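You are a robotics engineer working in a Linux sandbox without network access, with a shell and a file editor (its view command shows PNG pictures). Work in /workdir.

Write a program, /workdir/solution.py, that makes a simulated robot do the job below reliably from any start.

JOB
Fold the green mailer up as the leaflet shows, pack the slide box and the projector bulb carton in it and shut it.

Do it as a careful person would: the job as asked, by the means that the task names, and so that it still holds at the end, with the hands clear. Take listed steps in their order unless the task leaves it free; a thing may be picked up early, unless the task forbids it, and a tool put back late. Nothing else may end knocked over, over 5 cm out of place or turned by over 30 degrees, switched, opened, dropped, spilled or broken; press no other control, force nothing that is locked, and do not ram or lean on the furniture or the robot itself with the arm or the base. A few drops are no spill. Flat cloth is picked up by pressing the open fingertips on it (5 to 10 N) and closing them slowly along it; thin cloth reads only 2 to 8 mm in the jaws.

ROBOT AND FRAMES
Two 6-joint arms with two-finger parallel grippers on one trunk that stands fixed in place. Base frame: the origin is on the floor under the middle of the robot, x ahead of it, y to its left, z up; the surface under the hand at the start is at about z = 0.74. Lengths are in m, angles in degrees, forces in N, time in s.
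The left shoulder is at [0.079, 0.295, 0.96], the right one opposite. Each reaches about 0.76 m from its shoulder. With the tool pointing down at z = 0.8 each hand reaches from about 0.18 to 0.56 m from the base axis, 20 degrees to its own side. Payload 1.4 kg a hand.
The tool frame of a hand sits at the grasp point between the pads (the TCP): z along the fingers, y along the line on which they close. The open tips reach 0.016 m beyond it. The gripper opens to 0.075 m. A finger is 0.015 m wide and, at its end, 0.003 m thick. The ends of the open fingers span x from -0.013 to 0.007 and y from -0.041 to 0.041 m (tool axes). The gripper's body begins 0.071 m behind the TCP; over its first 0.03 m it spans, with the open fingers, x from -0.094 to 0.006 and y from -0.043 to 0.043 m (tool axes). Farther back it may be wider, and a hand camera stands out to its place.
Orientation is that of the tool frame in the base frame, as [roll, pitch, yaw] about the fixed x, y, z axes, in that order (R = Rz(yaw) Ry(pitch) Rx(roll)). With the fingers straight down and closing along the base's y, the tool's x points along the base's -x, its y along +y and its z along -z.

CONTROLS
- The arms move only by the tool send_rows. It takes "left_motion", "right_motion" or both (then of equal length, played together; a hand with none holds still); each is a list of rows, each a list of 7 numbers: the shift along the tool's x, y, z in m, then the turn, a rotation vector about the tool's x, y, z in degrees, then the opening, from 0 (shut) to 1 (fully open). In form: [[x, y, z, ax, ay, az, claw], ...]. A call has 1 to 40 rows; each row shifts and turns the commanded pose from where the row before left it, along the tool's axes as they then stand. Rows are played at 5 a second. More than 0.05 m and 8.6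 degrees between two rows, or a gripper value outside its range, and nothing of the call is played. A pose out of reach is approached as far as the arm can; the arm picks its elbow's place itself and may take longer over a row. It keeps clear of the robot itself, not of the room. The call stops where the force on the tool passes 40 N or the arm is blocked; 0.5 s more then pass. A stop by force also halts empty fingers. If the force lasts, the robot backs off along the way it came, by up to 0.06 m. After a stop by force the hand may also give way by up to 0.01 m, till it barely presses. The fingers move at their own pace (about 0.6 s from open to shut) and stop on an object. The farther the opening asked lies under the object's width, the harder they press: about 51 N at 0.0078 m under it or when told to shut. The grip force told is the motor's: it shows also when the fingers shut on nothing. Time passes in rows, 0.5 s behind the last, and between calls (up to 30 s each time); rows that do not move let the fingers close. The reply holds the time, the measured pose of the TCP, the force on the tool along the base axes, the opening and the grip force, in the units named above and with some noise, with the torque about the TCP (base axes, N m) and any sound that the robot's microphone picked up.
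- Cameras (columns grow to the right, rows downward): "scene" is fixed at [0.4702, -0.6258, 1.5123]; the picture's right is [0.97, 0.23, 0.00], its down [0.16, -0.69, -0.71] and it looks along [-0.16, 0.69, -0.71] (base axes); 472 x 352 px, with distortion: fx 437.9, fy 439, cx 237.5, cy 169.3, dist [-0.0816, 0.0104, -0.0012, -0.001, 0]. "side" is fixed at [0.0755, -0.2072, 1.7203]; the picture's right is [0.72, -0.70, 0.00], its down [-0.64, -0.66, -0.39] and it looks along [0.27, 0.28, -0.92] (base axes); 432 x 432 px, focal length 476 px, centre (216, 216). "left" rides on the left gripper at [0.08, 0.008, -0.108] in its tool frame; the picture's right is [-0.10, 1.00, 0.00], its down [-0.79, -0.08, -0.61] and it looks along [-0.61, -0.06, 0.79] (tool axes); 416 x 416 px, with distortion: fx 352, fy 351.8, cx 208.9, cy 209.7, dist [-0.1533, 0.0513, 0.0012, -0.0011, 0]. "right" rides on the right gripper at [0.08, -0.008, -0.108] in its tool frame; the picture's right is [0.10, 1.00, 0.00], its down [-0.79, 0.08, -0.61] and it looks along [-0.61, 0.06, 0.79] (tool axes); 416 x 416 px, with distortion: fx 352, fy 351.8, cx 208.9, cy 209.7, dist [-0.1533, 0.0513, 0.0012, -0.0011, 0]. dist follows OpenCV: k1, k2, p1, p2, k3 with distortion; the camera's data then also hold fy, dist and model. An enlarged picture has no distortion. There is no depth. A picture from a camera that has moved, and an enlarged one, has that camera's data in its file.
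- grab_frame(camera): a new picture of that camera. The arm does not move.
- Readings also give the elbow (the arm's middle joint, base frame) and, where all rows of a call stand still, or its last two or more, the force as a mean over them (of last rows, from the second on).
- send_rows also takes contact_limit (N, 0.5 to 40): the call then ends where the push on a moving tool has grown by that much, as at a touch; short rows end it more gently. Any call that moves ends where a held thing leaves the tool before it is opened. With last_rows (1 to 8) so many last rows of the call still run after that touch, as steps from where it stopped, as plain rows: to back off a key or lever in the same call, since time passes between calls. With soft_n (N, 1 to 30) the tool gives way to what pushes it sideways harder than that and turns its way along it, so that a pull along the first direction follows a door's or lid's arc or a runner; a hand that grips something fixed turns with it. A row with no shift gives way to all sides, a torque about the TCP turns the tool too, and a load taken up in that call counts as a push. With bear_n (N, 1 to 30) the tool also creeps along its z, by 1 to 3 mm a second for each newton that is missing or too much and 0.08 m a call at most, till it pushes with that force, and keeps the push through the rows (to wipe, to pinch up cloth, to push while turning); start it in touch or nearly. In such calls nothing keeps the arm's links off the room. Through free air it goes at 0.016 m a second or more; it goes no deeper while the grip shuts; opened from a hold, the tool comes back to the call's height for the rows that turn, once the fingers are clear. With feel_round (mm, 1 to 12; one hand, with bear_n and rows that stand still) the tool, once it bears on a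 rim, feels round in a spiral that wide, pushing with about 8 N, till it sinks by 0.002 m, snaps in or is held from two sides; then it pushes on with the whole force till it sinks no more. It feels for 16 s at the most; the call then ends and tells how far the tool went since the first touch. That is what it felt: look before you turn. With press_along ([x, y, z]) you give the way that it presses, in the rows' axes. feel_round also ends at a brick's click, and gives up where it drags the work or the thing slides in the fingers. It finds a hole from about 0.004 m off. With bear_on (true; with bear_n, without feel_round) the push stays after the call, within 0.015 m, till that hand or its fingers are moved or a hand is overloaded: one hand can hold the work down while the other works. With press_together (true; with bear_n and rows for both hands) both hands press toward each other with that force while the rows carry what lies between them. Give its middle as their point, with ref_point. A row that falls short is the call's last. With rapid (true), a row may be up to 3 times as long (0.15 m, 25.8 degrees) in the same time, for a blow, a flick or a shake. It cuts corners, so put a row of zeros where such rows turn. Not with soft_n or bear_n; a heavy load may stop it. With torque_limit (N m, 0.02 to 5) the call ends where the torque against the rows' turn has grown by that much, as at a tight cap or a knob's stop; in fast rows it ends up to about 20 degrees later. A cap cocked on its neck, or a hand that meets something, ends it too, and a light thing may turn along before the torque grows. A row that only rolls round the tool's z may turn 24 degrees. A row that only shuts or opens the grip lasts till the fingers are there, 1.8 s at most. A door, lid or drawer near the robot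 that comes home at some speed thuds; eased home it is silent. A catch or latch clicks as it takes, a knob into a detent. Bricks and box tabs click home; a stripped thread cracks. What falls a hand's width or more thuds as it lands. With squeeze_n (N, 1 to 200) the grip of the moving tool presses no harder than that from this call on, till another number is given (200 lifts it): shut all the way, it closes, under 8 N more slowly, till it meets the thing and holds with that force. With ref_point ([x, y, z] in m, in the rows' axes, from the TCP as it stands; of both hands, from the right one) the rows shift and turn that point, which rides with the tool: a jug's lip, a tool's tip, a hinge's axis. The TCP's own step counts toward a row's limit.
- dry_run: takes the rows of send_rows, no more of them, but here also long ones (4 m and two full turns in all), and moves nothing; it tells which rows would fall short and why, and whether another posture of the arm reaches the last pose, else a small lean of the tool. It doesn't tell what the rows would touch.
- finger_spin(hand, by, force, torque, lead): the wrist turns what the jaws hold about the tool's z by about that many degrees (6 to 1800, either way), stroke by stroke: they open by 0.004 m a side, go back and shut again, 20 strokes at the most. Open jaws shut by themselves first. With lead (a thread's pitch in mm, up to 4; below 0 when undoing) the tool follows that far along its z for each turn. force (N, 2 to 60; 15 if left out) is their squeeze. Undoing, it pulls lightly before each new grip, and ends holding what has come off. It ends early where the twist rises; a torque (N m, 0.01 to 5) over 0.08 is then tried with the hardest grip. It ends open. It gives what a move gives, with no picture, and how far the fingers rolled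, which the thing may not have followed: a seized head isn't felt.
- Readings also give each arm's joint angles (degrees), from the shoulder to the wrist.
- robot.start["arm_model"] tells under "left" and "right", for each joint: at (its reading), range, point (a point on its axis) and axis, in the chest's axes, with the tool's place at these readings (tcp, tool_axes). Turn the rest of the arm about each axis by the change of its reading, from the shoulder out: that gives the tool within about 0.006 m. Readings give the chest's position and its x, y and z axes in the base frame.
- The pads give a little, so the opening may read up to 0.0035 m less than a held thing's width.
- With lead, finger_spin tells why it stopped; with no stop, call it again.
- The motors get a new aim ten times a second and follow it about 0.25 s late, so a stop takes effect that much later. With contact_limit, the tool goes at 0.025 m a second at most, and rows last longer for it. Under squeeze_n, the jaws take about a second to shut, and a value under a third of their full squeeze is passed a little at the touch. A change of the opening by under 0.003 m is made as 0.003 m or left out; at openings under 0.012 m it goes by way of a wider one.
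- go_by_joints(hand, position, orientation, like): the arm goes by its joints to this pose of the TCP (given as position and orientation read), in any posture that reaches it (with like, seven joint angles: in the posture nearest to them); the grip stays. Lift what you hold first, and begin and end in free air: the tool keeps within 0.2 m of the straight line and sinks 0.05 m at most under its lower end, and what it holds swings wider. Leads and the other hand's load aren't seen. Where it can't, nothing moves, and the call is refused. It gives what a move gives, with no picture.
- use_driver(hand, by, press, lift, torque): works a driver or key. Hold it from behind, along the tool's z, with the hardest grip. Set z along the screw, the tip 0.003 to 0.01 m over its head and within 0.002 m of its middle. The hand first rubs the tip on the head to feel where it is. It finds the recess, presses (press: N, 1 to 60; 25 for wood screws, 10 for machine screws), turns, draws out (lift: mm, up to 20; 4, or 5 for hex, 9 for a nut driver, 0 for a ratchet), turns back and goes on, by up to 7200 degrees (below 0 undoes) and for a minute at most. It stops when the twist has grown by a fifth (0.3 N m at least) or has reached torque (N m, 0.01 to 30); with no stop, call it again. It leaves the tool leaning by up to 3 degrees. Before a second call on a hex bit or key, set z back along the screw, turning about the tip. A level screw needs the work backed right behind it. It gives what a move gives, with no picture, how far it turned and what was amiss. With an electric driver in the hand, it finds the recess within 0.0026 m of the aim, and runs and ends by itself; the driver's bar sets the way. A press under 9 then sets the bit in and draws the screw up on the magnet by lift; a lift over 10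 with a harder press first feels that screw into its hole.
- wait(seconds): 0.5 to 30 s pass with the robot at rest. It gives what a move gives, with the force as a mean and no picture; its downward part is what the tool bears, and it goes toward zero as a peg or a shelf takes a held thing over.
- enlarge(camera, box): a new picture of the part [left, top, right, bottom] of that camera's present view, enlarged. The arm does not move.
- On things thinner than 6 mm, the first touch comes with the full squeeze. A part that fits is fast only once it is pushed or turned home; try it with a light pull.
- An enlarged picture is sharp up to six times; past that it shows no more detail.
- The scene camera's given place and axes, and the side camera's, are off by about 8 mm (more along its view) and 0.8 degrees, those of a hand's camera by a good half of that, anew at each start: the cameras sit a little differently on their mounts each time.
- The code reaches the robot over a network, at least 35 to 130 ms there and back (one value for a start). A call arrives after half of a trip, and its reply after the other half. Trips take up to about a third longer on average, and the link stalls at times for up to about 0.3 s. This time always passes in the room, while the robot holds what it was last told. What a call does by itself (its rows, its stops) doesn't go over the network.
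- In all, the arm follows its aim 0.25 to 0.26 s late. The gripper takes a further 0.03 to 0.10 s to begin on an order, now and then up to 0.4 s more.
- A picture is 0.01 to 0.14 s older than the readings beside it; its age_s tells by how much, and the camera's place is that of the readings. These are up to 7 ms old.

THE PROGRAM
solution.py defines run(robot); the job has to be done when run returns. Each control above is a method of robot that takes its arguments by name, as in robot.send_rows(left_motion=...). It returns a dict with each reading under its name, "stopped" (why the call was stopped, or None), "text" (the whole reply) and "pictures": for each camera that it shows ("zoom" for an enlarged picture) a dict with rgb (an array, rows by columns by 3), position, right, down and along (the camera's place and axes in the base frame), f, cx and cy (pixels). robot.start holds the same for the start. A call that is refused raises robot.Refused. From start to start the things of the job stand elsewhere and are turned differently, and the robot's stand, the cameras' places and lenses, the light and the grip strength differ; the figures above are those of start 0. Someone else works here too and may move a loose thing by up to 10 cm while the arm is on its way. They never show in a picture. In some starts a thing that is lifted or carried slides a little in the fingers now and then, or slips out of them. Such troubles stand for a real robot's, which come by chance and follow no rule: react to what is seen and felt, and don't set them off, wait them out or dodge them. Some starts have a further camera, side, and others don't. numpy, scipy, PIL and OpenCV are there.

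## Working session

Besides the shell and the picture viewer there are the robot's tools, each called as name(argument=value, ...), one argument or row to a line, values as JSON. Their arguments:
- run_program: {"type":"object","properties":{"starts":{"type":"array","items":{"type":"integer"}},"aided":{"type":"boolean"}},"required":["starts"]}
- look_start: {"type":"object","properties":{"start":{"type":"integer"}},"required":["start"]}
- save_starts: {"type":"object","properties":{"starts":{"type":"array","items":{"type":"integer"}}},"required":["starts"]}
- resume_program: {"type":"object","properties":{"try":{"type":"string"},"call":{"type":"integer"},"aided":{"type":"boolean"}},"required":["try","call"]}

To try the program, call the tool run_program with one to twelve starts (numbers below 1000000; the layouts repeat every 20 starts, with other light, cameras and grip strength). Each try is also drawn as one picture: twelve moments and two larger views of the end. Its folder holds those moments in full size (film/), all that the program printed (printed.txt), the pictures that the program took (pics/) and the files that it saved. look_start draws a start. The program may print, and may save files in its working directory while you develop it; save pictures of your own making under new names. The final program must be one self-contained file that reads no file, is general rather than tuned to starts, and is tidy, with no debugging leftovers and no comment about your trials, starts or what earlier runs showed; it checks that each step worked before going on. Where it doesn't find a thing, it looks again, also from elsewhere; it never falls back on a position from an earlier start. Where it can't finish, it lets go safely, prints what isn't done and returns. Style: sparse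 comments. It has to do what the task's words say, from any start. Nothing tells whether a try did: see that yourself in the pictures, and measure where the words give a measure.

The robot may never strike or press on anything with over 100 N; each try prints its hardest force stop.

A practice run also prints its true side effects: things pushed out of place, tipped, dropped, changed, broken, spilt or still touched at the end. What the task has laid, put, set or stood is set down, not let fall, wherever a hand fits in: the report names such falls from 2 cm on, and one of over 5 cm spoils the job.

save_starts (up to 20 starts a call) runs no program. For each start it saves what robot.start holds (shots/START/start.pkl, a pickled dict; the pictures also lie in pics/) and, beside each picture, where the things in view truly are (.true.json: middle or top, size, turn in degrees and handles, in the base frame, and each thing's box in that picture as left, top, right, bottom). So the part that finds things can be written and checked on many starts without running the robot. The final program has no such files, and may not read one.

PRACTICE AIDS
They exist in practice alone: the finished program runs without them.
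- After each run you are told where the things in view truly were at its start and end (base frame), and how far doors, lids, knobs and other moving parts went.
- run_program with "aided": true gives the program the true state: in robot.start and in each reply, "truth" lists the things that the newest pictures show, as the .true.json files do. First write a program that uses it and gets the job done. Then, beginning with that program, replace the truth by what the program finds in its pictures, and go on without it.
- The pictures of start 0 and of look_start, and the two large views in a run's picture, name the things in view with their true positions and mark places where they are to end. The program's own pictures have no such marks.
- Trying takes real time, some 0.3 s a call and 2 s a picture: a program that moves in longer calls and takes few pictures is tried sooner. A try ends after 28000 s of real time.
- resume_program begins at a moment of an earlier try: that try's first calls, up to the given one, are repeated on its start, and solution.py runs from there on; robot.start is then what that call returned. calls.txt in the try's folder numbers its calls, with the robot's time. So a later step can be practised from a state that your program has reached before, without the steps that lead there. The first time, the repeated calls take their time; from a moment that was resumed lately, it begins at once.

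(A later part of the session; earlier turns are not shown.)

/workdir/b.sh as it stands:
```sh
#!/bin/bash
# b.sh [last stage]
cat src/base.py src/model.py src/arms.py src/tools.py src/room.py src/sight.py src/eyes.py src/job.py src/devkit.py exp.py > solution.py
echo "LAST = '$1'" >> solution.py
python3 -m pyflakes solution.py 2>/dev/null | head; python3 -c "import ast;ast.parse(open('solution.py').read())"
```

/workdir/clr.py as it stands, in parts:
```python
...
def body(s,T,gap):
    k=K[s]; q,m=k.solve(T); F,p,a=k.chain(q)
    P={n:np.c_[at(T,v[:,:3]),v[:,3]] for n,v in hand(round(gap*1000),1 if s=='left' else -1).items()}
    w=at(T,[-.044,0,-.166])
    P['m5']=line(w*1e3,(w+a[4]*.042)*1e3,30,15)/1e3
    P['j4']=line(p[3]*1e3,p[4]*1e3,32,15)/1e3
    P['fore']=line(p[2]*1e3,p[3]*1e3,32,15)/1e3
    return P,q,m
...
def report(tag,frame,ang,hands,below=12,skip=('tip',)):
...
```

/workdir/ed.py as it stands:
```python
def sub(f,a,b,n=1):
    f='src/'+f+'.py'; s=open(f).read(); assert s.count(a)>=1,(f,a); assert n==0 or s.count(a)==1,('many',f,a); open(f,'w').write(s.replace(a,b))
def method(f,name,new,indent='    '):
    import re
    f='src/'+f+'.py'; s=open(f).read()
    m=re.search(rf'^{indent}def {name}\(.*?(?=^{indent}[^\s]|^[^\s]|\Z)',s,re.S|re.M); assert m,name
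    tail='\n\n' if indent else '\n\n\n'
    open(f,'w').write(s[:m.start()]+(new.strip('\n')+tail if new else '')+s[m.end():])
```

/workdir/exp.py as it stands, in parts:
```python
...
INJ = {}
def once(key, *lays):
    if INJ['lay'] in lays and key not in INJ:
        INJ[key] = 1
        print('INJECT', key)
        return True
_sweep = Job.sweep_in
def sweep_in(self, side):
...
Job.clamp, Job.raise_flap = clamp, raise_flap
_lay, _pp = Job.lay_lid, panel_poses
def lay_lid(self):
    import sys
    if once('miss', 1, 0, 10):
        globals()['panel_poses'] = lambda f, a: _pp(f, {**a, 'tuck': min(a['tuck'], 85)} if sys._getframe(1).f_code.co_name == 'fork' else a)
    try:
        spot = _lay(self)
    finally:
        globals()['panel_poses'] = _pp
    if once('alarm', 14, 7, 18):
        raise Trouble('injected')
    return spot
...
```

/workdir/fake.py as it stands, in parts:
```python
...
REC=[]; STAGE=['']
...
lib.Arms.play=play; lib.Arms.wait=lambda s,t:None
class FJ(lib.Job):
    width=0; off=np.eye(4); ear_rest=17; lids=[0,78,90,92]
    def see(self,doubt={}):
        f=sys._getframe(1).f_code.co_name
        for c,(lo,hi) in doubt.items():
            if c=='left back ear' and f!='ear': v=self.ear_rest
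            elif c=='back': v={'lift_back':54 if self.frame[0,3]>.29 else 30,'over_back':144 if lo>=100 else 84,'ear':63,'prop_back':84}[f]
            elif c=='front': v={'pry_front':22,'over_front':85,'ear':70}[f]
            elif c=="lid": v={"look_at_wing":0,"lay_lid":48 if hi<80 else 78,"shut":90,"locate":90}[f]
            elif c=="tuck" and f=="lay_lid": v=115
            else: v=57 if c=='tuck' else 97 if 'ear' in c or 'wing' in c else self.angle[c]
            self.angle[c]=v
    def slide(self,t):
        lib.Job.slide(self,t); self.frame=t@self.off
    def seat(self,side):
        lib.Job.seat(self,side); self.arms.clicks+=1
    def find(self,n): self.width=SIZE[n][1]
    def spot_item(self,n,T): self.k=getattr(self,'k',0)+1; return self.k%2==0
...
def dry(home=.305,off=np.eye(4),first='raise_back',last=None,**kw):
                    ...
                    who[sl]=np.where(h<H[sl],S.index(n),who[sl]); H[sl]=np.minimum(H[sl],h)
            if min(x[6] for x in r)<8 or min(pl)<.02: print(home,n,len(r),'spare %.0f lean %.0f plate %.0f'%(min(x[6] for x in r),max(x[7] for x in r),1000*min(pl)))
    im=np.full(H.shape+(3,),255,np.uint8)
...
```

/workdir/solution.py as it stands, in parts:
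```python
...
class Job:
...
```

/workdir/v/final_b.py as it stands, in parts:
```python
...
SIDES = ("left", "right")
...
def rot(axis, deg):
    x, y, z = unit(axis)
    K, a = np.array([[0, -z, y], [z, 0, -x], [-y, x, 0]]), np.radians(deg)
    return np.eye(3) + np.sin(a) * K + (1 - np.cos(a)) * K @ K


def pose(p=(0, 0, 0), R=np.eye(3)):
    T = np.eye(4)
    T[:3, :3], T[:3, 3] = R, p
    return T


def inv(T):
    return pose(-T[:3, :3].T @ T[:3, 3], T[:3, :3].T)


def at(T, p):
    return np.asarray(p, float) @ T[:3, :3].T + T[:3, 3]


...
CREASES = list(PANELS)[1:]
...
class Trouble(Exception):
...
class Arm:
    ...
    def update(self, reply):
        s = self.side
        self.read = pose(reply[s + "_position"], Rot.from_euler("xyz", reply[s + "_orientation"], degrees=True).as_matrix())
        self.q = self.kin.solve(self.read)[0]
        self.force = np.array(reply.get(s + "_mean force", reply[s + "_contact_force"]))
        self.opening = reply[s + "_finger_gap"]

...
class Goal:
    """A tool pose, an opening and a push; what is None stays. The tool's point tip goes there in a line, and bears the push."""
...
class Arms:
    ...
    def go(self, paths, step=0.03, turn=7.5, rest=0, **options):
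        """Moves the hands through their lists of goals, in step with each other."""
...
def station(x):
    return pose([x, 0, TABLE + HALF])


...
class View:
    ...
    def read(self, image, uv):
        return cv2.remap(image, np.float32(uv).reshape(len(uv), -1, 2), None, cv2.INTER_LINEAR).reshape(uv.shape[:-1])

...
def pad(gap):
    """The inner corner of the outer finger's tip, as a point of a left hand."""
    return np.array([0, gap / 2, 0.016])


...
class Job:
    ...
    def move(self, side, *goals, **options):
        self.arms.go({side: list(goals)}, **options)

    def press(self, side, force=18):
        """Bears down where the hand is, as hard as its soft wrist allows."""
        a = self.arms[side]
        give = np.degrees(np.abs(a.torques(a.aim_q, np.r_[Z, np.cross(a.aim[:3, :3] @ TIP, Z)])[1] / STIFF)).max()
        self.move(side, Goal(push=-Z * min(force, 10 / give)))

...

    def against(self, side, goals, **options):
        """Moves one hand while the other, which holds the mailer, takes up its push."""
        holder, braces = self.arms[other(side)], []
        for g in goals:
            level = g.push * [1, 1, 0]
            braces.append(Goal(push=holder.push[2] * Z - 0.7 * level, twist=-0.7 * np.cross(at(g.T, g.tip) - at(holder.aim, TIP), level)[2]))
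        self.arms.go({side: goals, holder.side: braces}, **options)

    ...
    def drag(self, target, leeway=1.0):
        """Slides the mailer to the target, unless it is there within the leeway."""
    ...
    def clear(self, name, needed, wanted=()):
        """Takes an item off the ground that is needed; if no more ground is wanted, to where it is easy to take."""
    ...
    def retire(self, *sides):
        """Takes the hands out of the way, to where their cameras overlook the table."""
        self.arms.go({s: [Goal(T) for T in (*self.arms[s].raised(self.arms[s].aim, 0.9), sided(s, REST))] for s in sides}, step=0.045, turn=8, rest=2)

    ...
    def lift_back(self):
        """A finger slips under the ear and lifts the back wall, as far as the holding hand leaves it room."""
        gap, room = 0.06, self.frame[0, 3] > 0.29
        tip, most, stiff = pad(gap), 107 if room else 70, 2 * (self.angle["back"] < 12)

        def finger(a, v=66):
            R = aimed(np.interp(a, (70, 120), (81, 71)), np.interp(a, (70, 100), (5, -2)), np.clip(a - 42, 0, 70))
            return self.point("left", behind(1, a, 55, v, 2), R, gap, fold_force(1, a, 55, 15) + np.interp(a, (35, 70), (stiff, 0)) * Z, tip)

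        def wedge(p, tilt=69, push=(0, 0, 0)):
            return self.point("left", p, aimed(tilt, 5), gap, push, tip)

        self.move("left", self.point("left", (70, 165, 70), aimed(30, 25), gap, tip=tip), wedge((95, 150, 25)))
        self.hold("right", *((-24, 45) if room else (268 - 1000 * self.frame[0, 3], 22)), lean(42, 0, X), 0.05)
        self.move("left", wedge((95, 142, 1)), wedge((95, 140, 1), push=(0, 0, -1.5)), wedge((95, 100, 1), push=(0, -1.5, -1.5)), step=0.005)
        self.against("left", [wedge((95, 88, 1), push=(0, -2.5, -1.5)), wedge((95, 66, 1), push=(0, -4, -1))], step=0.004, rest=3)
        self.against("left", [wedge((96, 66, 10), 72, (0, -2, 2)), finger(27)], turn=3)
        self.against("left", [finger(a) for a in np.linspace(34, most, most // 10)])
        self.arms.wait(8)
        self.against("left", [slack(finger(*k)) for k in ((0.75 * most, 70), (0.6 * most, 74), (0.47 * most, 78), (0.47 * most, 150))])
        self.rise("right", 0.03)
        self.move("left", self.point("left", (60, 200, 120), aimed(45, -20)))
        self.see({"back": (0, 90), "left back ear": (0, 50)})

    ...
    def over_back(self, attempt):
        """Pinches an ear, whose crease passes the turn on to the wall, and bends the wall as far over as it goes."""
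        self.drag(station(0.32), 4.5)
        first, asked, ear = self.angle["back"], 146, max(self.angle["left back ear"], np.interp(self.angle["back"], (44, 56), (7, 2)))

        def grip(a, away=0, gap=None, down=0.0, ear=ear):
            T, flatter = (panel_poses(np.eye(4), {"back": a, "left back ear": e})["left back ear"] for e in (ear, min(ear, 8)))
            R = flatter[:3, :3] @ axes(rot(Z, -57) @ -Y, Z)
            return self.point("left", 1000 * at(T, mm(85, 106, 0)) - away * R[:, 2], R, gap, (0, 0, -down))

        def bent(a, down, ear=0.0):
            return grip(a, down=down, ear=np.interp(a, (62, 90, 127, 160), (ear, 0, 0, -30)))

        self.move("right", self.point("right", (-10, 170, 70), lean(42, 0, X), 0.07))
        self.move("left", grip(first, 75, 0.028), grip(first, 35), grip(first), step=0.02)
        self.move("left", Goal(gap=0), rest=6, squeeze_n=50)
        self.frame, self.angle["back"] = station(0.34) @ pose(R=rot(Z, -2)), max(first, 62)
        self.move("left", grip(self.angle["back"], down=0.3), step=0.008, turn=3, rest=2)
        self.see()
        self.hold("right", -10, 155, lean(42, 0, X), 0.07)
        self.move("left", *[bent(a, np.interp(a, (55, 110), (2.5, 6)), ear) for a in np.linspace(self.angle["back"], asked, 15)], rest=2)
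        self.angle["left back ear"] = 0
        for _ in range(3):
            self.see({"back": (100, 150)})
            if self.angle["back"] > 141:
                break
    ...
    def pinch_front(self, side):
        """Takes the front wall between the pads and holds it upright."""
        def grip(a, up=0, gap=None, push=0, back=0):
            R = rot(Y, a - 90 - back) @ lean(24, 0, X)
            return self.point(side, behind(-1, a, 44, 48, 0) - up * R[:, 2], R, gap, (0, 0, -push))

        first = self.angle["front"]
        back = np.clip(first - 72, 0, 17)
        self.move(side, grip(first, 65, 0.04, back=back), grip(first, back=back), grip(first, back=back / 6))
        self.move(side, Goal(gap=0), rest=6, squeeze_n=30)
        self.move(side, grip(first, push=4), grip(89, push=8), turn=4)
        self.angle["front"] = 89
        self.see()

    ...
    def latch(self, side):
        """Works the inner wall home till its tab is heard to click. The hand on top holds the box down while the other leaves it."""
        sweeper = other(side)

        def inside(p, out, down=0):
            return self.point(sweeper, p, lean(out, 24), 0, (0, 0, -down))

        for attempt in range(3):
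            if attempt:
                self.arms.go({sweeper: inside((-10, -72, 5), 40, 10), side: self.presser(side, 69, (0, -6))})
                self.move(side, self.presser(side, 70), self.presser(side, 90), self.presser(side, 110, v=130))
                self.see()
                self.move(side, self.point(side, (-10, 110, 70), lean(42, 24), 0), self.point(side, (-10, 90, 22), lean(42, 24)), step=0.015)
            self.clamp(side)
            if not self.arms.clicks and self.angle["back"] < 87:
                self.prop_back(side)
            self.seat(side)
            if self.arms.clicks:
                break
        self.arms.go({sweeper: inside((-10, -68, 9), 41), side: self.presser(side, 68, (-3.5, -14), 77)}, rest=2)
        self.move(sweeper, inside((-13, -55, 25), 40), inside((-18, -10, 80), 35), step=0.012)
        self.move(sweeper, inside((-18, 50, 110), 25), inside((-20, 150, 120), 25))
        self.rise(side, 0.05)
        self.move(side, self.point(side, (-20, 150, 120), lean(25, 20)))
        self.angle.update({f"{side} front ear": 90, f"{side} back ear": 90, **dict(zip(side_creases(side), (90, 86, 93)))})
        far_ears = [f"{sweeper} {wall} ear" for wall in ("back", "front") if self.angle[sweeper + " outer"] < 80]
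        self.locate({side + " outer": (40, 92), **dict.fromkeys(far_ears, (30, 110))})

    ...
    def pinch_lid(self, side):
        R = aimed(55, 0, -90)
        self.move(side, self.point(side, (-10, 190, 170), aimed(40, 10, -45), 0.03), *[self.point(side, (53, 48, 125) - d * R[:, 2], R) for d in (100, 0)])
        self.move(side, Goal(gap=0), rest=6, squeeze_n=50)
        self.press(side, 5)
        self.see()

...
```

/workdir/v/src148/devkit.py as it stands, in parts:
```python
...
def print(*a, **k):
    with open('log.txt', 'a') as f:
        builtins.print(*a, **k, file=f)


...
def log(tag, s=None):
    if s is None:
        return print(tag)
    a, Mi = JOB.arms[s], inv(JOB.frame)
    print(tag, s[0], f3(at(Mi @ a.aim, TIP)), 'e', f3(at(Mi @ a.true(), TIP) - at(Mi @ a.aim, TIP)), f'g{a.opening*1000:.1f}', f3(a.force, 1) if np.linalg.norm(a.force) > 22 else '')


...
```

View /workdir/v/a.png

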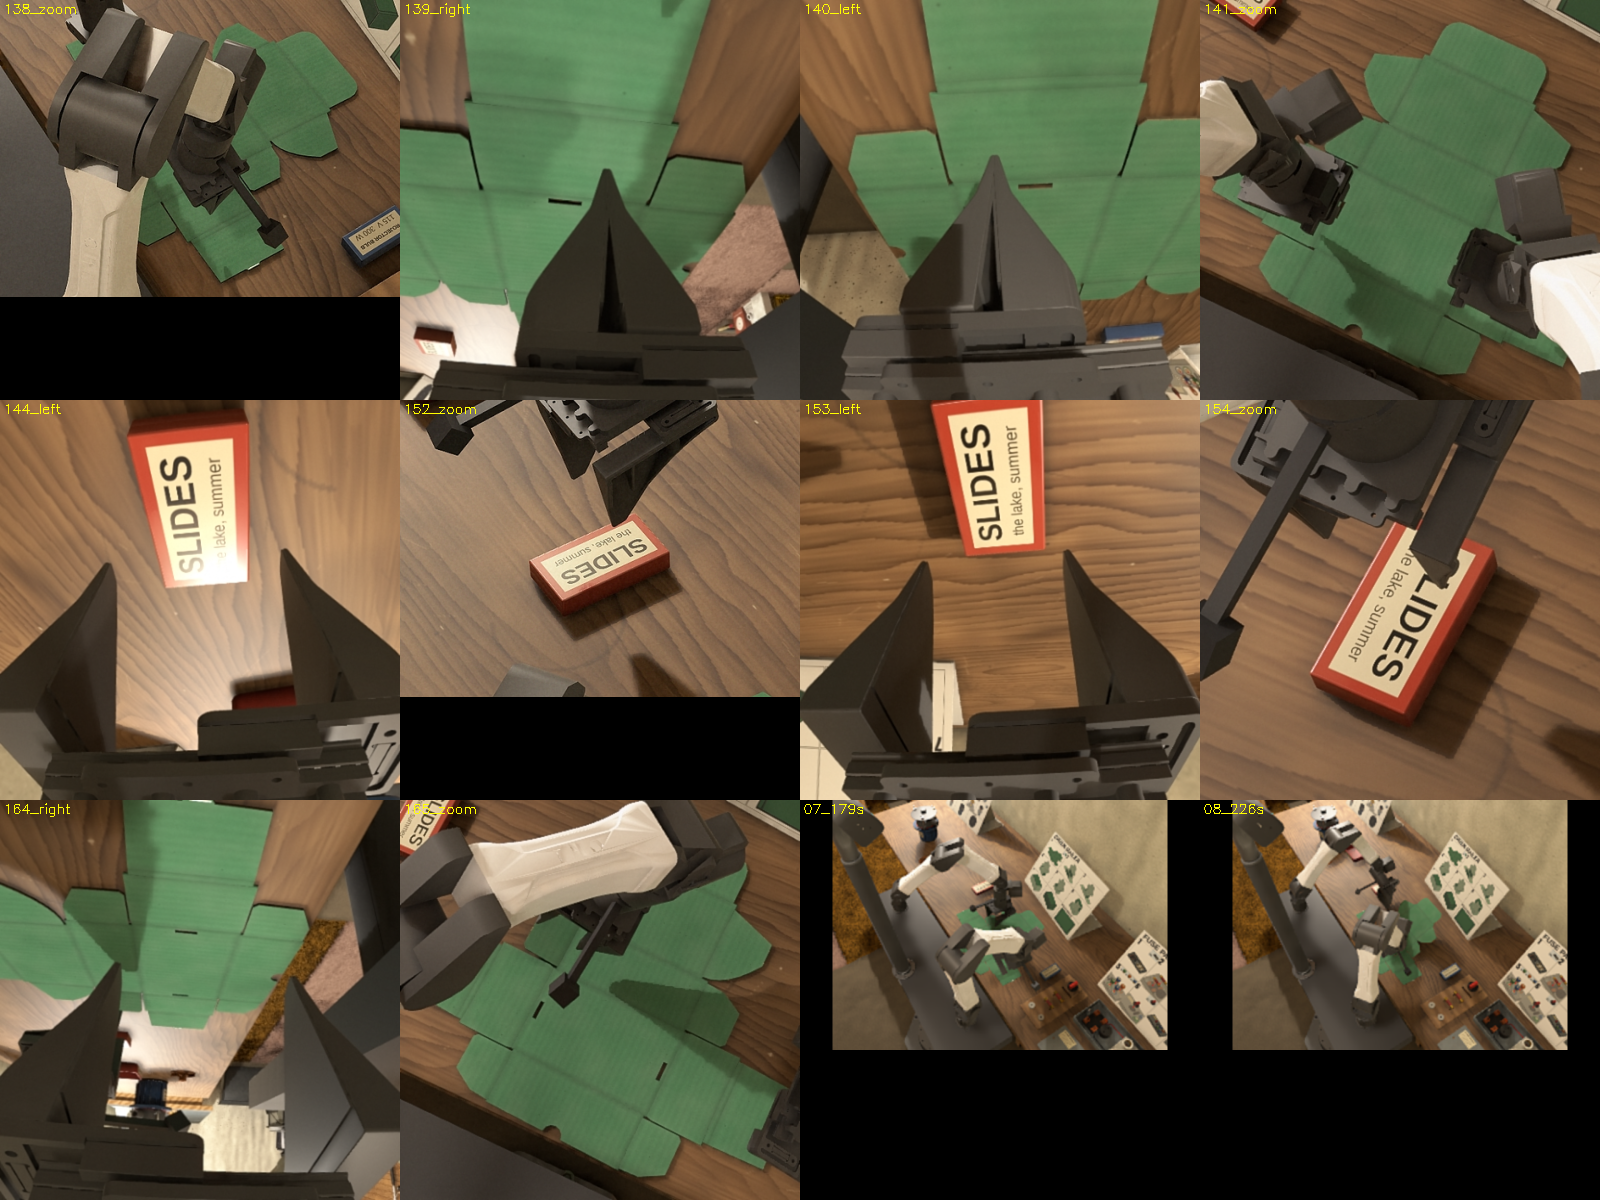

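```bash
cd /workdir && python3 - <<'EOF'
import glob,re,numpy as np
W=[];G={}
for f in sorted(glob.glob('runs/1[34][0-9]_start*/log.txt')):
    L=open(f).read().splitlines(); first=True
    for i,l in enumerate(L):
        if l.startswith('wedged'):
            e=[float(x) for x in re.search(r'e \[(.*?)\]',l)[1].split()]
            nx=next((m for m in L[i:i+6] if 'lift_back' in m),'')
            ear=re.search(r'Lbaea=(-?\d+)',nx); ba=re.search(r' ba=(-?\d+)',nx)
            pe=[re.search(r'Lbaea=(-?\d+)',m) for m in L[max(0,i-1):i]]
            if first: W.append((e[1],e[0],e[2],int(ear[1]) if ear else -1,int(ba[1]) if ba else -1,int(pe[0][1]) if pe and pe[0] else -1,f[5:18]))
            first=False
        if l.startswith('pinched'):
            G.setdefault(l.split()[2][:3]+l.split()[1],[]).append(float(re.search(r' g(-?[\d.]+)',l)[1]))
W.sort(); print(len(W)); print(np.percentile([w[0] for w in W],[0,10,50,90,100])); [print(w) for w in W[-12:]]; print('ear max',sorted(W,key=lambda w:w[3])[-6:])
for k,v in G.items(): print(k,len(v),min(v),max(v))
EOF
grep -h '^in \|^ear \|^fold' runs/147_start*/log.txt | grep -o ' g[-0-9.]*' | sort | uniq -c; grep -n "def log(" -A22 src/devkit.py
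python3 - <<'EOF'
import cv2,numpy as np
ims=[]
for s in range(220,232):
    im=cv2.imread(f'/workdir/runs/148_start{s}/film.png')
    import glob
    f=sorted(glob.glob(f'/workdir/runs/148_start{s}/pics/*_left.png'),key=lambda x:int(x.split('/')[-1].split('_')[0]))[-1]
    g=sorted(glob.glob(f'/workdir/runs/148_start{s}/pics/*_zoom.png'),key=lambda x:int(x.split('/')[-1].split('_')[0]))[-1]
    a=np.hstack([cv2.resize(cv2.imread(x),(260,260)) for x in (f,g)]); cv2.putText(a,str(s),(5,20),0,.7,(0,255,255),2); ims.append(a)
cv2.imwrite('/workdir/v/b.png',np.vstack([np.hstack(ims[i:i+3]) for i in range(0,12,3)]))
EOF
```

```text
67
[ 3.  4.  6.  8. 11.]
(8.0, 3.0, 1.0, 15, 36, 11, '132_start27/l')
(8.0, 3.0, 1.0, 17, 35, 13, '132_start20/l')
(8.0, 3.0, 1.0, 18, 34, 15, '146_start80/l')
(8.0, 4.0, -0.0, 16, 54, -1, '131_start9/lo')
(8.0, 4.0, 0.0, 17, 50, 14, '132_start16/l')
(8.0, 5.0, 0.0, 19, 35, 14, '147_start120/')
(9.0, 3.0, -1.0, 16, 50, 14, '146_start95/l')
(9.0, 4.0, 0.0, 18, 49, 14, '131_start16/l')
(9.0, 5.0, 1.0, 16, 33, -1, '131_start6/lo')
(10.0, 4.0, 1.0, 15, 31, 13, '135_start26/l')
(11.0, 4.0, -0.0, 16, 34, 13, '140_start66/l')
(11.0, 5.0, 1.0, 16, 31, 14, '146_start86/l')
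ear max [(8.0, 3.0, 1.0, 18, 34, 15, '146_start80/l'), (9.0, 4.0, 0.0, 18, 49, 14, '131_start16/l'), (4.0, 5.0, 1.0, 19, 44, 15, '147_start84/l'), (8.0, 5.0, 0.0, 19, 35, 14, '147_start120/'), (6.0, 6.0, -1.0, 22, 34, 14, '140_start69/l'), (5.0, 3.0, 1.0, 50, 27, 14, '142_start205/')]
[67l 19 1.9 2.2
[-6r 72 2.5 3.0
[-5l 168 2.6 3.0
[68l 18 1.9 2.2
[-5r 24 2.6 2.9
[66l 18 1.9 2.2
[65l 3 2.1 2.1
[70l 5 1.9 2.2
[59l 2 2.0 2.0
[69l 2 2.0 2.0
[64l 1 1.9 1.9
[58l 1 2.0 2.0
    300  g0.0
      1  g0.4
62:def log(tag, s=None):
63-    if s is None:
64-        return print(tag)
65-    a, Mi = JOB.arms[s], inv(JOB.frame)
66-    print(tag, s[0], f3(at(Mi @ a.aim, TIP)), 'e', f3(at(Mi @ a.true(), TIP) - at(Mi @ a.aim, TIP)), f'g{a.opening*1000:.1f}', f3(a.force, 1) if np.linalg.norm(a.force) > 22 else '')
67-
68-
69-def log_stop(stopped, orders):
70-    import sys
71-    f, names = sys._getframe(1), []
72-    while f:
73-        names.append(f'{f.f_code.co_name}'); f = f.f_back
74-    print('STOP', stopped[8:80], '<'.join(names[2:6]), *[f"{s[0]} {f3(at(inv(JOB.frame) @ a.true(), TIP))} F{f3(a.force, 1)} q{f3(a.q, 1)}" for s, a in JOB.arms.arm.items() if s in orders])
75-
76-
77-def log_shot(s, on=True):
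78-    if on:
79-        v = JOB.eyes.grab(s)
80-        cv2.imwrite(f'shot_{RB.n:03d}.png', np.uint8(v.rgb[:, :, ::-1].clip(0, 255)))
81-
82-
83-def log_lean(n):
84-    if n > 7:
```

View /workdir/v/b.png

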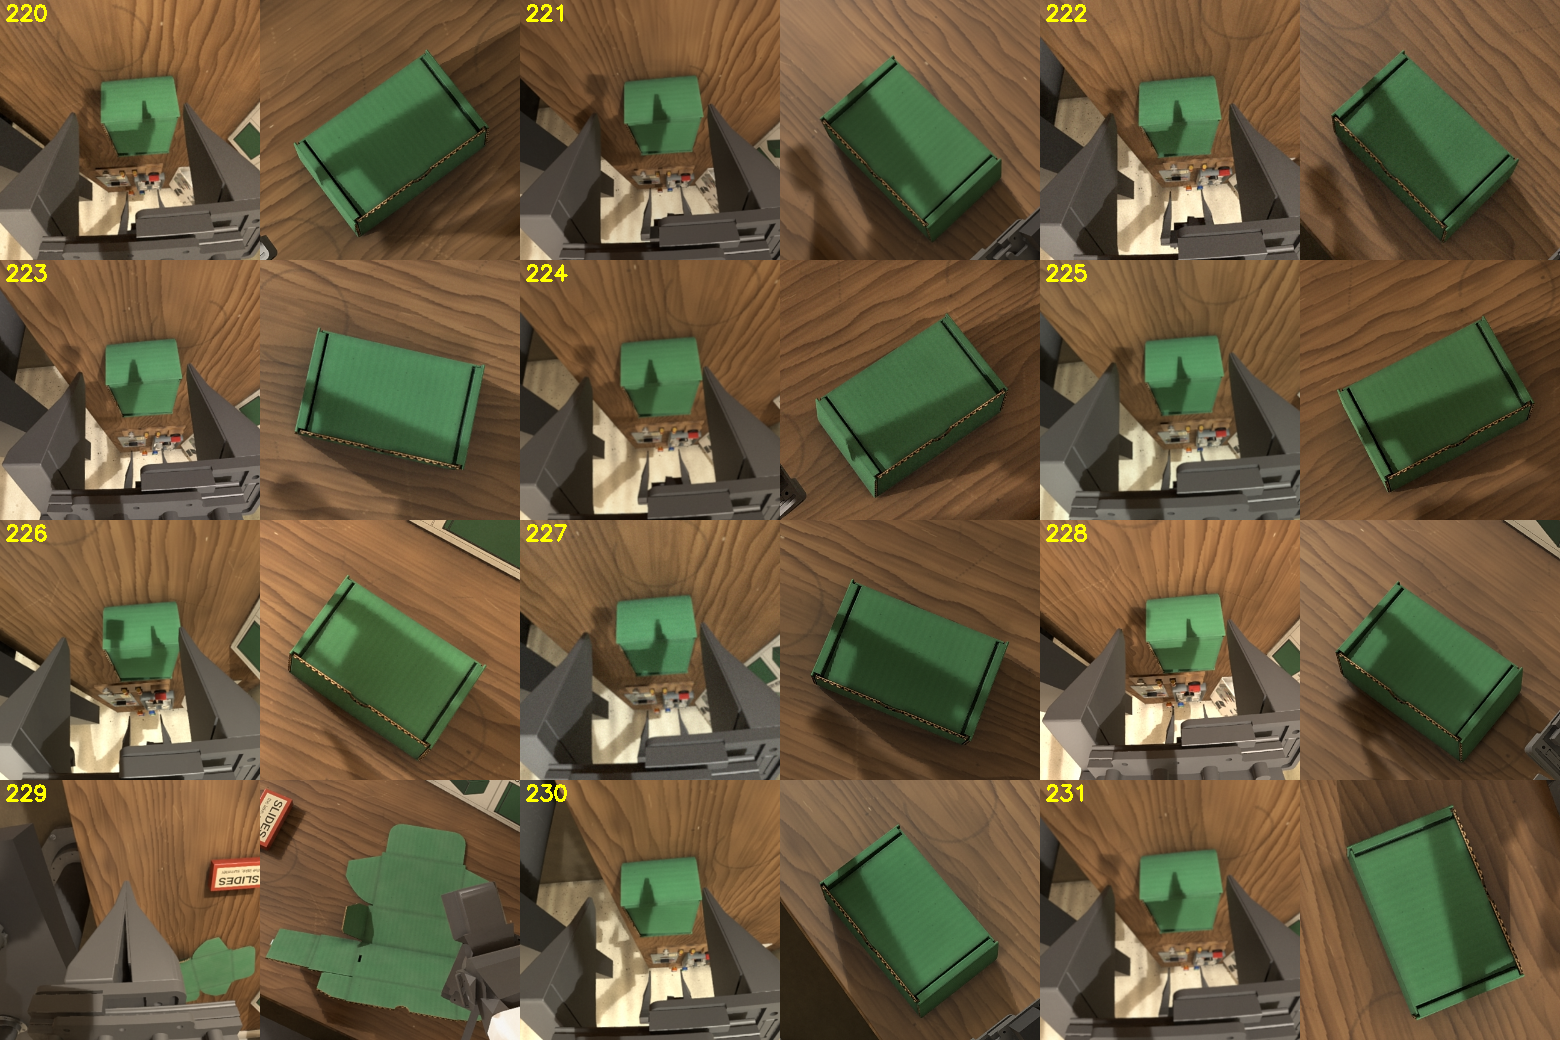

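```bash
cd /workdir && awk '/== square/{p=1} p{print} /== back_wall/{exit}' runs/142_start205/log.txt | cut -c1-200; echo; awk '/== square/{p=1} p{print} /== back_wall/{exit}' runs/140_start69/log.txt | cut -c1-200; head -12 runs/142_start205/log.txt | cut -c1-200; diff <(grep -A26 'def lift_back' v/src142/job.py) <(grep -A26 'def lift_back' src/job.py); ls runs/142_start205/pics | grep png | sed -n 50,90p | tr '\n' ' '
```

```text
== square 111 t=134
STOP in row 4 (left hand): the force on the tool passed its limit at 40 N (th move<pry<step<insist l [79 89 4] F[0 -0 1] q[28 47 91 42 87 28]
 @121 step [305 -4] 0   Lbaea=0
drift
drift
pry1 l [80 91 2] e [0 0 -1] g68.7 
pry2 l [80 88 17] e [-0 1 -5] g46.1 
 @132 step [304 -11] -0   Lbaea=14
wedged l [96 55 29] e [3 5 1] g60.9 
under l [102 61 53] e [1 3 -10] g61.4 
raised l [10 63 65] e [18 15 -12] g61.5 
 @148 lift_back [305 -10] -0   ba=27 Lbaea=50/53
wedged l [96 55 29] e [-6 -6 1] g60.9 
under l [102 61 53] e [-5 -1 -0] g61.0 
raised l [10 63 65] e [5 3 0] g59.8 
 @164 lift_back [301 -6] 4   ba=50 Lbaea=50
== raise_back 165 t=251
pinched l [58 97 38] e [-5 -1 -1] g2.0 
 @173 over_back [311 -9] -8   ba=59 Lbaea=50/13
over 146 l [28 105 25] e [7 6 1] g2.2 
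 @180 over_back [314 -8] -8   ba=143? Lbaea=-0/-14 Rbaea=-0/-12
 @189 over_back [314 -7] -8   ba=84 Lbaea=0 Rbaea=-0
== back_wall 190 t=298

== square 117 t=154
pry1 l [80 91 2] e [0 -0 -3] g69.9 
pry2 l [80 88 17] e [1 -1 -6] g44.6 
 @127 step [307 -3] -3   Lbaea=14
wedged l [96 55 29] e [6 6 -1] g60.5 
under l [102 61 53] e [3 4 -11] g61.0 
raised l [10 63 65] e [20 17 -9] g61.0 
 @143 lift_back [308 2] -2   ba=34 Lbaea=22
wedged l [96 55 29] e [-2 -2 -1] g60.2 
under l [102 61 53] e [-1 0 1] g60.5 
raised l [10 63 65] e [5 3 1] g60.2 
 @159 lift_back [306 7] 1   ba=53 Lbaea=21
== raise_back 160 t=254
pinched l [64 104 32] e [-2 1 0] g1.9 
 @168 over_back [331 1] -3   ba=61 Lbaea=21/10
over 146 l [28 105 25] e [2 1 0] g2.2 
 @175 over_back [332 4] -3   ba=142? Lbaea=-0/-15 Rbaea=-0/-12
 @184 over_back [331 2] -3   ba=84 Lbaea=0 Rbaea=-0
== back_wall 185 t=303
survey [11, 11] 26 chi 0.46 0.84 [-3 -4 -1] [0 1 -0 -1 -0 0] [-1 1 -0 1 -0 -3]
== survey 62 t=81
 @67 item slide 1.00 [542 322 740] [1 -3 1 1]
 @72 item bulb  1.00 [553 -152 740] [1 1 1 1]
 @75 locate [374 92] 10   
lag [-4 -4][1 1 7] [-9 -8][3 1 6]
lag [-1 2][2 2 8] [-2 -2][3 3 7]
 @87 slide [302 -12] 0   
lag [0 6][-1 -4 6] [3 7][-0 -5 10]
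lag [-1 1][-0 -5 8] [1 2][-3 -5 12]
 @99 slide [306 -1] -0   
 @101 item bulb  1.00 [555 -154 740] [3 -1 1 1]
101_zoom.png 102_right.png 103_left.png 104_zoom.png 114_zoom.png 115_right.png 117_left.png 118_zoom.png 120_right.png 129_zoom.png 130_right.png 131_zoom.png 141_zoom.png 142_right.png 143_left.png 144_zoom.png 156_right.png 157_zoom.png 173_zoom.png 174_right.png 175_left.png 176_zoom.png 192_zoom.png 193_right.png 194_left.png 195_zoom.png 202_zoom.png 203_right.png 204_left.png 205_zoom.png 211_zoom.png 212_right.png 213_zoom.png 220_zoom.png 221_right.png 222_left.png 223_zoom.png 235_right.png 236_left.png 237_zoom.png 247_right.png 
```

```bash
cd /workdir && cat > e149.py <<'EOF'
from ed import *
sub('job','''    def against(self, side, goals, **options):''','''    def pinch(self, side, force):
        self.move(side, Goal(gap=0), rest=6, squeeze_n=force)
        log('pinched', side)
        if self.arms[side].opening < 0.0008:
            raise Trouble("the fingers have missed the card")

    def against(self, side, goals, **options):''')
sub('job','''        self.move("left", Goal(gap=0), rest=6, squeeze_n=50)
        log('pinched', 'left')
''','''        self.pinch("left", 50)
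''')
sub('job','''        self.move(side, Goal(gap=0), rest=6, squeeze_n=30)
        log('pinched', side)
''','''        self.pinch(side, 30)
''')
sub('job','''        self.move(side, Goal(gap=0), rest=6, squeeze_n=50)
        self.press(side, 5)''','''        self.pinch(side, 50)
        self.press(side, 5)''')
sub('job','''        tip, most, stiff = pad(gap), 107 if room else 70, 2 * (self.angle["back"] < 12)

        def finger(a, v=66):''','''        tip, most, stiff = pad(gap), 107 if room else 70, 2 * (self.angle["back"] < 12)
        deep = 59 if stiff else 65

        def finger(a, v=deep):''')
sub('job','wedge((95, 66, 1), push=(0, -4, -1))','wedge((95, 64, 1), push=(0, -4, -1))')
sub('job','wedge((96, 66, 10), 72, (0, -2, 2))','wedge((96, 64, 10), 72, (0, -2, 2))')
sub('job','self.see({"back": (0, 90), "left back ear": (0, 50)})','self.see({"back": (0, 90), "left back ear": (0, 70)})')
sub('job','''        self.drag(station(0.32), 4.5)
''','''        if attempt:
            self.see({"left back ear": (0, 70)})
        self.drag(station(0.32), 4.5)
''')
sub('job','for e in (ear, min(ear, 8)))','for e in (ear, np.clip(8, ear - 12, ear)))')
EOF
python3 e149.py; cat > g21.py <<'EOF'
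from fake import *
import fake
R=dry(first='close',last='close'); J=fake.JOB
def plate(rs):
    m=9
    for x in rs:
        P=np.vstack(list(clr.body(x[1],x[2],x[3])[0].values()))
        d=np.maximum(np.array([-1,-1,.80])-P[:,:3],P[:,:3]-[.16,1,.89]); m=min(m,(np.linalg.norm(np.maximum(d,0),axis=1)-P[:,3]).min())
    return round(m*1000)
for x in (.295,.33):
 for back,ear in ((45,17),(45,30),(45,45),(52,55),(45,68)):
    J.frame=station(x); J.angle.update(dict.fromkeys(CREASES,0.)); J.angle.update({'back':back,'left back ear':ear}); J.arms.go({s:Goal(push=0*Z) for s in SIDES}); J.retire(*SIDES); REC.clear(); J.ear_rest=ear; ang=dict(J.angle); F=J.frame
    try: J.over_back(0)
    except Trouble as e: print(e)
    rs=[r for r in REC if r[1]=='left']; print(x,back,ear,len(rs),'spare %.0f lean %.0f'%(min(r[6] for r in rs),max(r[7] for r in rs)),'plate',plate(rs))
    k=next(i for i,r in enumerate(rs) if r[3]<.01 and i>5); rr=[r for r in REC if r[1]=='right'][5]
    for r in rs[k-5:k:2]: clr.report('   ',F,ang,{'left':(r[2],r[3])},9,())
print('lift')
J.frame=station(.305); J.angle.update(dict.fromkeys(CREASES,0.)); J.angle['left back ear']=15; J.retire(*SIDES); REC.clear(); J.lift_back()
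rs=[r for r in REC if r[1]=='left']
for r in rs:
    p=1000*at(inv(J.frame)@r[2],lib.pad(.06))
    if p[1]<67 and p[2]>12:
        a=np.degrees(np.arctan2(p[2],p[0]-51.7)); clr.report(f'{a:.0f} {p.round()}',J.frame,{**dict.fromkeys(CREASES,0.),'back':a*.9+3,'left back ear':17},{'left':(r[2],r[3])},12)
EOF
sed -i 's/^class FJ(lib.Job):/class FJ(lib.Job):\n    def pinch(self,side,f): self.move(side,Goal(gap=0),rest=6,squeeze_n=f)/' fake.py; python3 g21.py
```

```text
0.295 45 17 87 spare 2 lean 1 plate 52
    | l q[4, 57, 78, 82, 55, 104] sp6 
    | l q[7, 57, 85, 73, 53, 107] sp11 
    | l q[9, 57, 89, 69, 52, 108] sp10 
the left hand cannot reach [0.36 0.11 0.79]
0.295 45 30 32 spare -2 lean 0 plate 126Traceback (most recent call last):
  File "/workdir/g21.py", line 16, in <module>
    k=next(i for i,r in enumerate(rs) if r[3]<.01 and i>5); rr=[r for r in REC if r[1]=='right'][5]
StopIteration
```

```bash
cd /workdir && cat > e150.py <<'EOF'
from ed import *
sub('job','for e in (ear, np.clip(8, ear - 12, ear)))','for e in (ear, min(ear, 8)))')
sub('job','''        first, asked, ear = self.angle["back"], 146, max(self.angle["left back ear"], np.interp(self.angle["back"], (44, 56), (7, 2)))
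''','''        first, asked, wider = self.angle["back"], 146, 0.0007 * max(0, self.angle["left back ear"] - 20)
        ear = np.clip(self.angle["left back ear"], np.interp(first, (44, 56), (7, 2)), 20)
''')
sub('job','''        self.move("left", grip(first, 75, 0.028), grip(first, 35), grip(first), step=0.02)
''','''        self.move("left", *[Goal(grip(first, away).T @ pose(wider / 2 * Y), 0.028 + wider) for away in (75, 35, 0)], grip(first, 0, 0.028), step=0.02)
''')
sub('job','''        self.frame, self.angle["back"] = station(0.34) @ pose(R=rot(Z, -2)), max(first, 62)
''','''        self.frame = station(0.34) @ pose(R=rot(Z, -2))
        self.angle.update({"back": max(first, 62), "left back ear": ear})
''')
EOF
python3 e150.py; sed -i 's/rs\[k-5:k:2\]/rs[k-7:k-1:1]/' g21.py; python3 g21.py
```

```text
0.295 45 17 88 spare 2 lean 1 plate 52
    | l q[3, 58, 74, 86, 55, 102] sp2 
    | l q[4, 57, 78, 82, 55, 104] sp6 
    | l q[6, 57, 82, 78, 54, 105] sp10 
    | l q[7, 57, 85, 73, 53, 107] sp11 
    | l q[9, 57, 89, 69, 52, 108] sp10 
    | l q[9, 57, 89, 69, 52, 108] sp10 
0.295 45 30 88 spare 2 lean 1 plate 52
    | l q[3, 56, 76, 85, 55, 103] sp3 
    | l q[4, 56, 80, 81, 54, 104] sp7 
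    | l q[6, 56, 83, 77, 54, 105] sp11 
    | l q[8, 56, 87, 73, 53, 107] sp11 tip/Lback ear:7
    | l q[9, 56, 90, 69, 52, 108] sp10 finger/Lback ear:7
    | l q[9, 57, 89, 69, 52, 108] sp10 finger/Lback ear:0 tip/Lback ear:3
0.295 45 45 88 spare 3 lean 1 plate 52
    | l q[3, 55, 77, 85, 55, 103] sp3 
    | l q[4, 55, 81, 81, 54, 104] sp7 
    | l q[6, 55, 85, 77, 54, 105] sp11 
    | l q[8, 55, 88, 73, 53, 107] sp11 tip/Lback ear:7
    | l q[9, 55, 91, 69, 52, 109] sp9 finger/Lback ear:7 tip/Lback ear:7
    | l q[9, 57, 89, 69, 52, 108] sp10 finger/Lback ear:-4 tip/Lback ear:-2
0.295 52 55 88 spare 8 lean 0 plate 52
    | l q[3, 47, 88, 76, 56, 103] sp12 
    | l q[5, 47, 92, 71, 55, 105] sp13 
    | l q[7, 47, 96, 67, 54, 106] sp12 
    | l q[8, 47, 98, 62, 53, 108] sp10 tip/Lback ear:9
    | l q[10, 48, 101, 58, 52, 110] sp8 finger/Lback ear:8 tip/Lback ear:9
    | l q[9, 50, 98, 59, 53, 110] sp8 tip/Lback ear:-1 finger/Lback ear:2
0.295 45 68 88 spare 3 lean 1 plate 52
    | l q[3, 53, 79, 85, 55, 103] sp3 
    | l q[5, 53, 83, 80, 54, 104] sp8 
    | l q[6, 53, 87, 76, 53, 106] sp12 
    | l q[8, 53, 90, 72, 52, 107] sp11 
    | l q[10, 53, 93, 68, 52, 109] sp9 
    | l q[9, 57, 89, 69, 52, 108] sp10 tip/Lback ear:6
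0.33 45 17 88 spare 2 lean 6 plate 52
    | l q[2, 60, 67, 85, 54, 105] sp3 
    | l q[4, 62, 67, 85, 54, 105] sp3 
    | l q[5, 65, 66, 86, 54, 105] sp2 
    | l q[7, 64, 71, 81, 53, 106] sp7 
    | l q[8, 64, 75, 77, 52, 107] sp11 
    | l q[8, 64, 75, 77, 52, 107] sp11 
0.33 45 30 88 spare 2 lean 6 plate 52
    | l q[2, 59, 69, 84, 53, 105] sp4 
    | l q[4, 61, 69, 85, 54, 105] sp3 
    | l q[6, 64, 68, 85, 54, 105] sp3 
    | l q[7, 63, 72, 81, 53, 106] sp7 tip/Lback ear:7
    | l q[8, 62, 76, 77, 52, 108] sp10 finger/Lback ear:7
    | l q[8, 63, 75, 77, 52, 108] sp10 finger/Lback ear:0 tip/Lback ear:3
0.33 45 45 88 spare 2 lean 5 plate 52
    | l q[2, 59, 69, 86, 54, 105] sp2 
    | l q[4, 60, 69, 85, 54, 105] sp3 
    | l q[6, 62, 70, 85, 54, 105] sp3 
    | l q[7, 62, 74, 80, 53, 106] sp8 tip/Lback ear:7
    | l q[9, 61, 78, 76, 52, 108] sp10 finger/Lback ear:7 tip/Lback ear:7
    | l q[8, 63, 75, 77, 52, 108] sp10 finger/Lback ear:-4 tip/Lback ear:-2
0.33 52 55 86 spare 5 lean 0 plate 52
    | l q[3, 54, 74, 83, 56, 103] sp5 
    | l q[5, 53, 79, 78, 55, 104] sp10 
    | l q[6, 53, 83, 73, 54, 106] sp12 
    | l q[8, 53, 86, 69, 53, 107] sp11 tip/Lback ear:9
    | l q[9, 53, 89, 65, 53, 109] sp9 finger/Lback ear:8 tip/Lback ear:9
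    | l q[9, 56, 85, 66, 53, 109] sp9 tip/Lback ear:-1 finger/Lback ear:2
0.33 45 68 88 spare 2 lean 5 plate 52
    | l q[2, 57, 71, 85, 54, 105] sp3 
    | l q[4, 58, 72, 85, 54, 105] sp3 
    | l q[6, 60, 72, 84, 54, 105] sp4 
    | l q[7, 60, 76, 80, 53, 107] sp8 
    | l q[9, 59, 80, 76, 52, 108] sp10 
    | l q[8, 63, 75, 77, 52, 108] sp10 tip/Lback ear:6
lift
17 [98. 62. 14.] | l q[10, 53, 119, -36, 21, 46] sp19 finger/Lback ear:-6 finger/back:-4 finger/Lwing:-0 finger/lid:3 rail/table:8 finger/table:9 rail/Lback ear:10 rail/Lwing:11
21 [100.  61.  19.] | l q[10, 55, 119, -44, 19, 52] sp17 finger/Lback ear:-5 finger/back:-5 finger/Lwing:1 finger/lid:2 rail/table:8 rail/Lwing:9 rail/Lback ear:10 finger/table:10
25 [102.  59.  23.] | l q[9, 57, 119, -54, 17, 59] sp15 finger/back:-5 finger/Lback ear:-5 finger/Lwing:2 finger/lid:3 rail/Lwing:7 rail/table:8 rail/Lback ear:10 finger/table:11
32 [98. 59. 29.] | l q[10, 56, 120, -54, 17, 59] sp15 finger/Lback ear:-6 finger/back:-4 finger/Lwing:3 finger/lid:3 rail/Lwing:6 rail/Lback ear:10
40 [94. 59. 35.] | l q[10, 54, 122, -54, 17, 59] sp15 finger/Lback ear:-6 finger/back:-3 finger/lid:3 finger/Lwing:4 rail/Lwing:4 rail/Lback ear:10
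44 [91. 59. 38.] | l q[10, 53, 124, -55, 17, 55] sp15 finger/Lback ear:-6 finger/back:-2 finger/lid:3 finger/Lwing:3 rail/Lwing:4 rail/Lback ear:10
48 [88. 59. 41.] | l q[10, 51, 126, -55, 18, 52] sp16 finger/Lback ear:-6 finger/back:-3 finger/lid:3 finger/Lwing:3 rail/Lwing:3 rail/Lback ear:11
52 [85. 59. 43.] | l q[10, 50, 127, -56, 18, 48] sp16 finger/Lback ear:-6 finger/back:-3 finger/lid:2 rail/Lwing:2 finger/Lwing:2 rail/Lback ear:11
56 [82. 59. 46.] | l q[11, 48, 129, -57, 18, 44] sp16 finger/Lback ear:-6 finger/back:-3 rail/Lwing:2 finger/Lwing:2 finger/lid:2 rail/Lback ear:12
60 [79. 59. 48.] | l q[11, 47, 131, -58, 18, 41] sp16 finger/Lback ear:-7 finger/back:-4 rail/Lwing:1 finger/Lwing:1 finger/lid:2
64 [76. 59. 50.] | l q[11, 46, 133, -59, 19, 37] sp17 finger/Lback ear:-7 finger/back:-4 rail/Lwing:0 finger/Lwing:1 finger/lid:1
68 [72. 59. 51.] | l q[12, 44, 134, -57, 19, 32] sp17 finger/Lback ear:-7 finger/back:-4 rail/Lwing:-1 finger/Lwing:1 finger/lid:1
72 [68. 59. 52.] | l q[12, 42, 136, -55, 19, 26] sp17 finger/Lback ear:-7 finger/back:-4 rail/Lwing:-3 finger/Lwing:-0 finger/lid:1 cyl/Lwing:11
77 [64. 59. 53.] | l q[12, 40, 136, -51, 19, 20] sp17 finger/Lback ear:-6 rail/Lwing:-5 finger/back:-4 finger/Lwing:-0 finger/lid:0 cyl/Lwing:9
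81 [61. 59. 54.] | l q[13, 38, 137, -47, 19, 13] sp17 rail/Lwing:-7 finger/Lback ear:-6 finger/back:-4 finger/Lwing:-0 finger/lid:0 cyl/Lwing:7
85 [57. 59. 55.] | l q[13, 36, 138, -43, 19, 6] sp17 rail/Lwing:-8 finger/Lback ear:-5 finger/back:-4 finger/Lwing:-0 finger/lid:0 cyl/Lwing:5
89 [53. 59. 55.] | l q[14, 35, 138, -39, 19, -1] sp17 rail/Lwing:-7 finger/Lback ear:-6 finger/back:-4 finger/Lwing:-1 finger/lid:-0 cyl/Lwing:3
93 [49. 59. 55.] | l q[14, 33, 139, -36, 19, -8] sp17 rail/Lwing:-6 finger/Lback ear:-6 finger/back:-4 finger/Lwing:-1 finger/lid:-1 cyl/Lwing:1
97 [45. 59. 55.] | l q[15, 32, 139, -32, 20, -14] sp18 rail/Lwing:-7 finger/Lback ear:-6 finger/back:-4 finger/Lwing:-1 finger/lid:-1 cyl/Lwing:-1 cam/table:10
101 [41. 59. 54.] | l q[16, 31, 141, -32, 21, -19] sp19 rail/Lwing:-8 finger/Lback ear:-6 finger/back:-4 cyl/Lwing:-2 finger/lid:-1 finger/Lwing:-1 cam/table:7
105 [38. 59. 53.] | l q[16, 30, 142, -32, 22, -23] sp20 rail/Lwing:-8 finger/Lback ear:-6 finger/back:-3 cyl/Lwing:-3 finger/lid:-2 finger/Lwing:-1 cam/table:5
98 [44. 62. 53.] | l q[15, 32, 141, -34, 20, -15] sp18 rail/Lwing:-7 finger/Lback ear:-6 finger/back:-4 finger/lid:-0 finger/Lwing:0 cyl/Lwing:2 cam/table:8
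92 [50. 64. 54.] | l q[13, 34, 139, -37, 19, -6] sp17 rail/Lwing:-6 finger/Lback ear:-6 finger/back:-4 finger/lid:0 finger/Lwing:0 cyl/Lwing:7
```

```bash
cd /workdir && python3 - <<'EOF'
from ed import *
sub('job','deep = 59 if stiff else 65','deep = 62 if stiff else 66')
sub('job','wedge((95, 64, 1), push=(0, -4, -1))','wedge((95, deep, 1), push=(0, -4, -1))')
sub('job','wedge((96, 64, 10), 72, (0, -2, 2))','wedge((96, deep, 10), 72, (0, -2, 2))')
s=open('exp.py').read()
a=s.index('_sweep = Job.sweep_in'); b=s.index('_lay, _pp')
s=s[:a]+'''import sys
_sweep = Job.sweep_in
def sweep_in(self, side):
    _sweep(self, side)
    if once('sweep', *((2, 3, 4) if side == 'right' else (5, 9, 12))):
        raise Trouble('injected')
Job.sweep_in = sweep_in
_lift, _behind = Job.lift_back, behind
def lift_back(self):
    if self.frame[0, 3] > 0.29 and once('ear', 0, 1, 2):
        more = {0: 20, 1: 15, 2: 12}[INJ['lay']]
        globals()['behind'] = lambda e, d, r, v, o: _behind(e, d, r, v + more * (v < 68), o)
    try:
        _lift(self)
    finally:
        globals()['behind'] = _behind
Job.lift_back = lift_back
_pinch = Job.pinch
def pinch(self, side, force):
    who = sys._getframe(1).f_code.co_name
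    if once('pinch', {'over_back': 3, 'pinch_front': 7, 'pinch_lid': 4}[who]):
        self.move(side, Goal(self.arms[side].aim @ pose(-0.045 * Z)), step=0.02)
    _pinch(self, side, force)
Job.pinch = pinch
'''+s[b:]
s=s.replace("once('miss', 1, 0, 10)","once('miss', 1, 18, 10)").replace("once('alarm', 14, 7, 18)","once('alarm', 14, 7, 0)")
open('exp.py','w').write(s)
EOF
python3 fake.py | head; ./b.sh close; tail -3 solution.py
```

```text
2353
0.27 raise_back 361 spare 7 lean 0 plate 27
0.27 front_wall 175 spare 6 lean 0 plate 18
0.27 lid_flaps 355 spare 2 lean 3 plate 67
0.27 close 114 spare 3 lean 3 plate 60
2185
0.305 raise_back 193 spare 7 lean 0 plate 61
0.305 front_wall 175 spare 6 lean 0 plate 18
0.305 lid_flaps 355 spare 2 lean 3 plate 67
0.305 close 114 spare 3 lean 3 plate 60
    return _go(self, *a, **k)
Arms.go = go
LAST = 'close'
```

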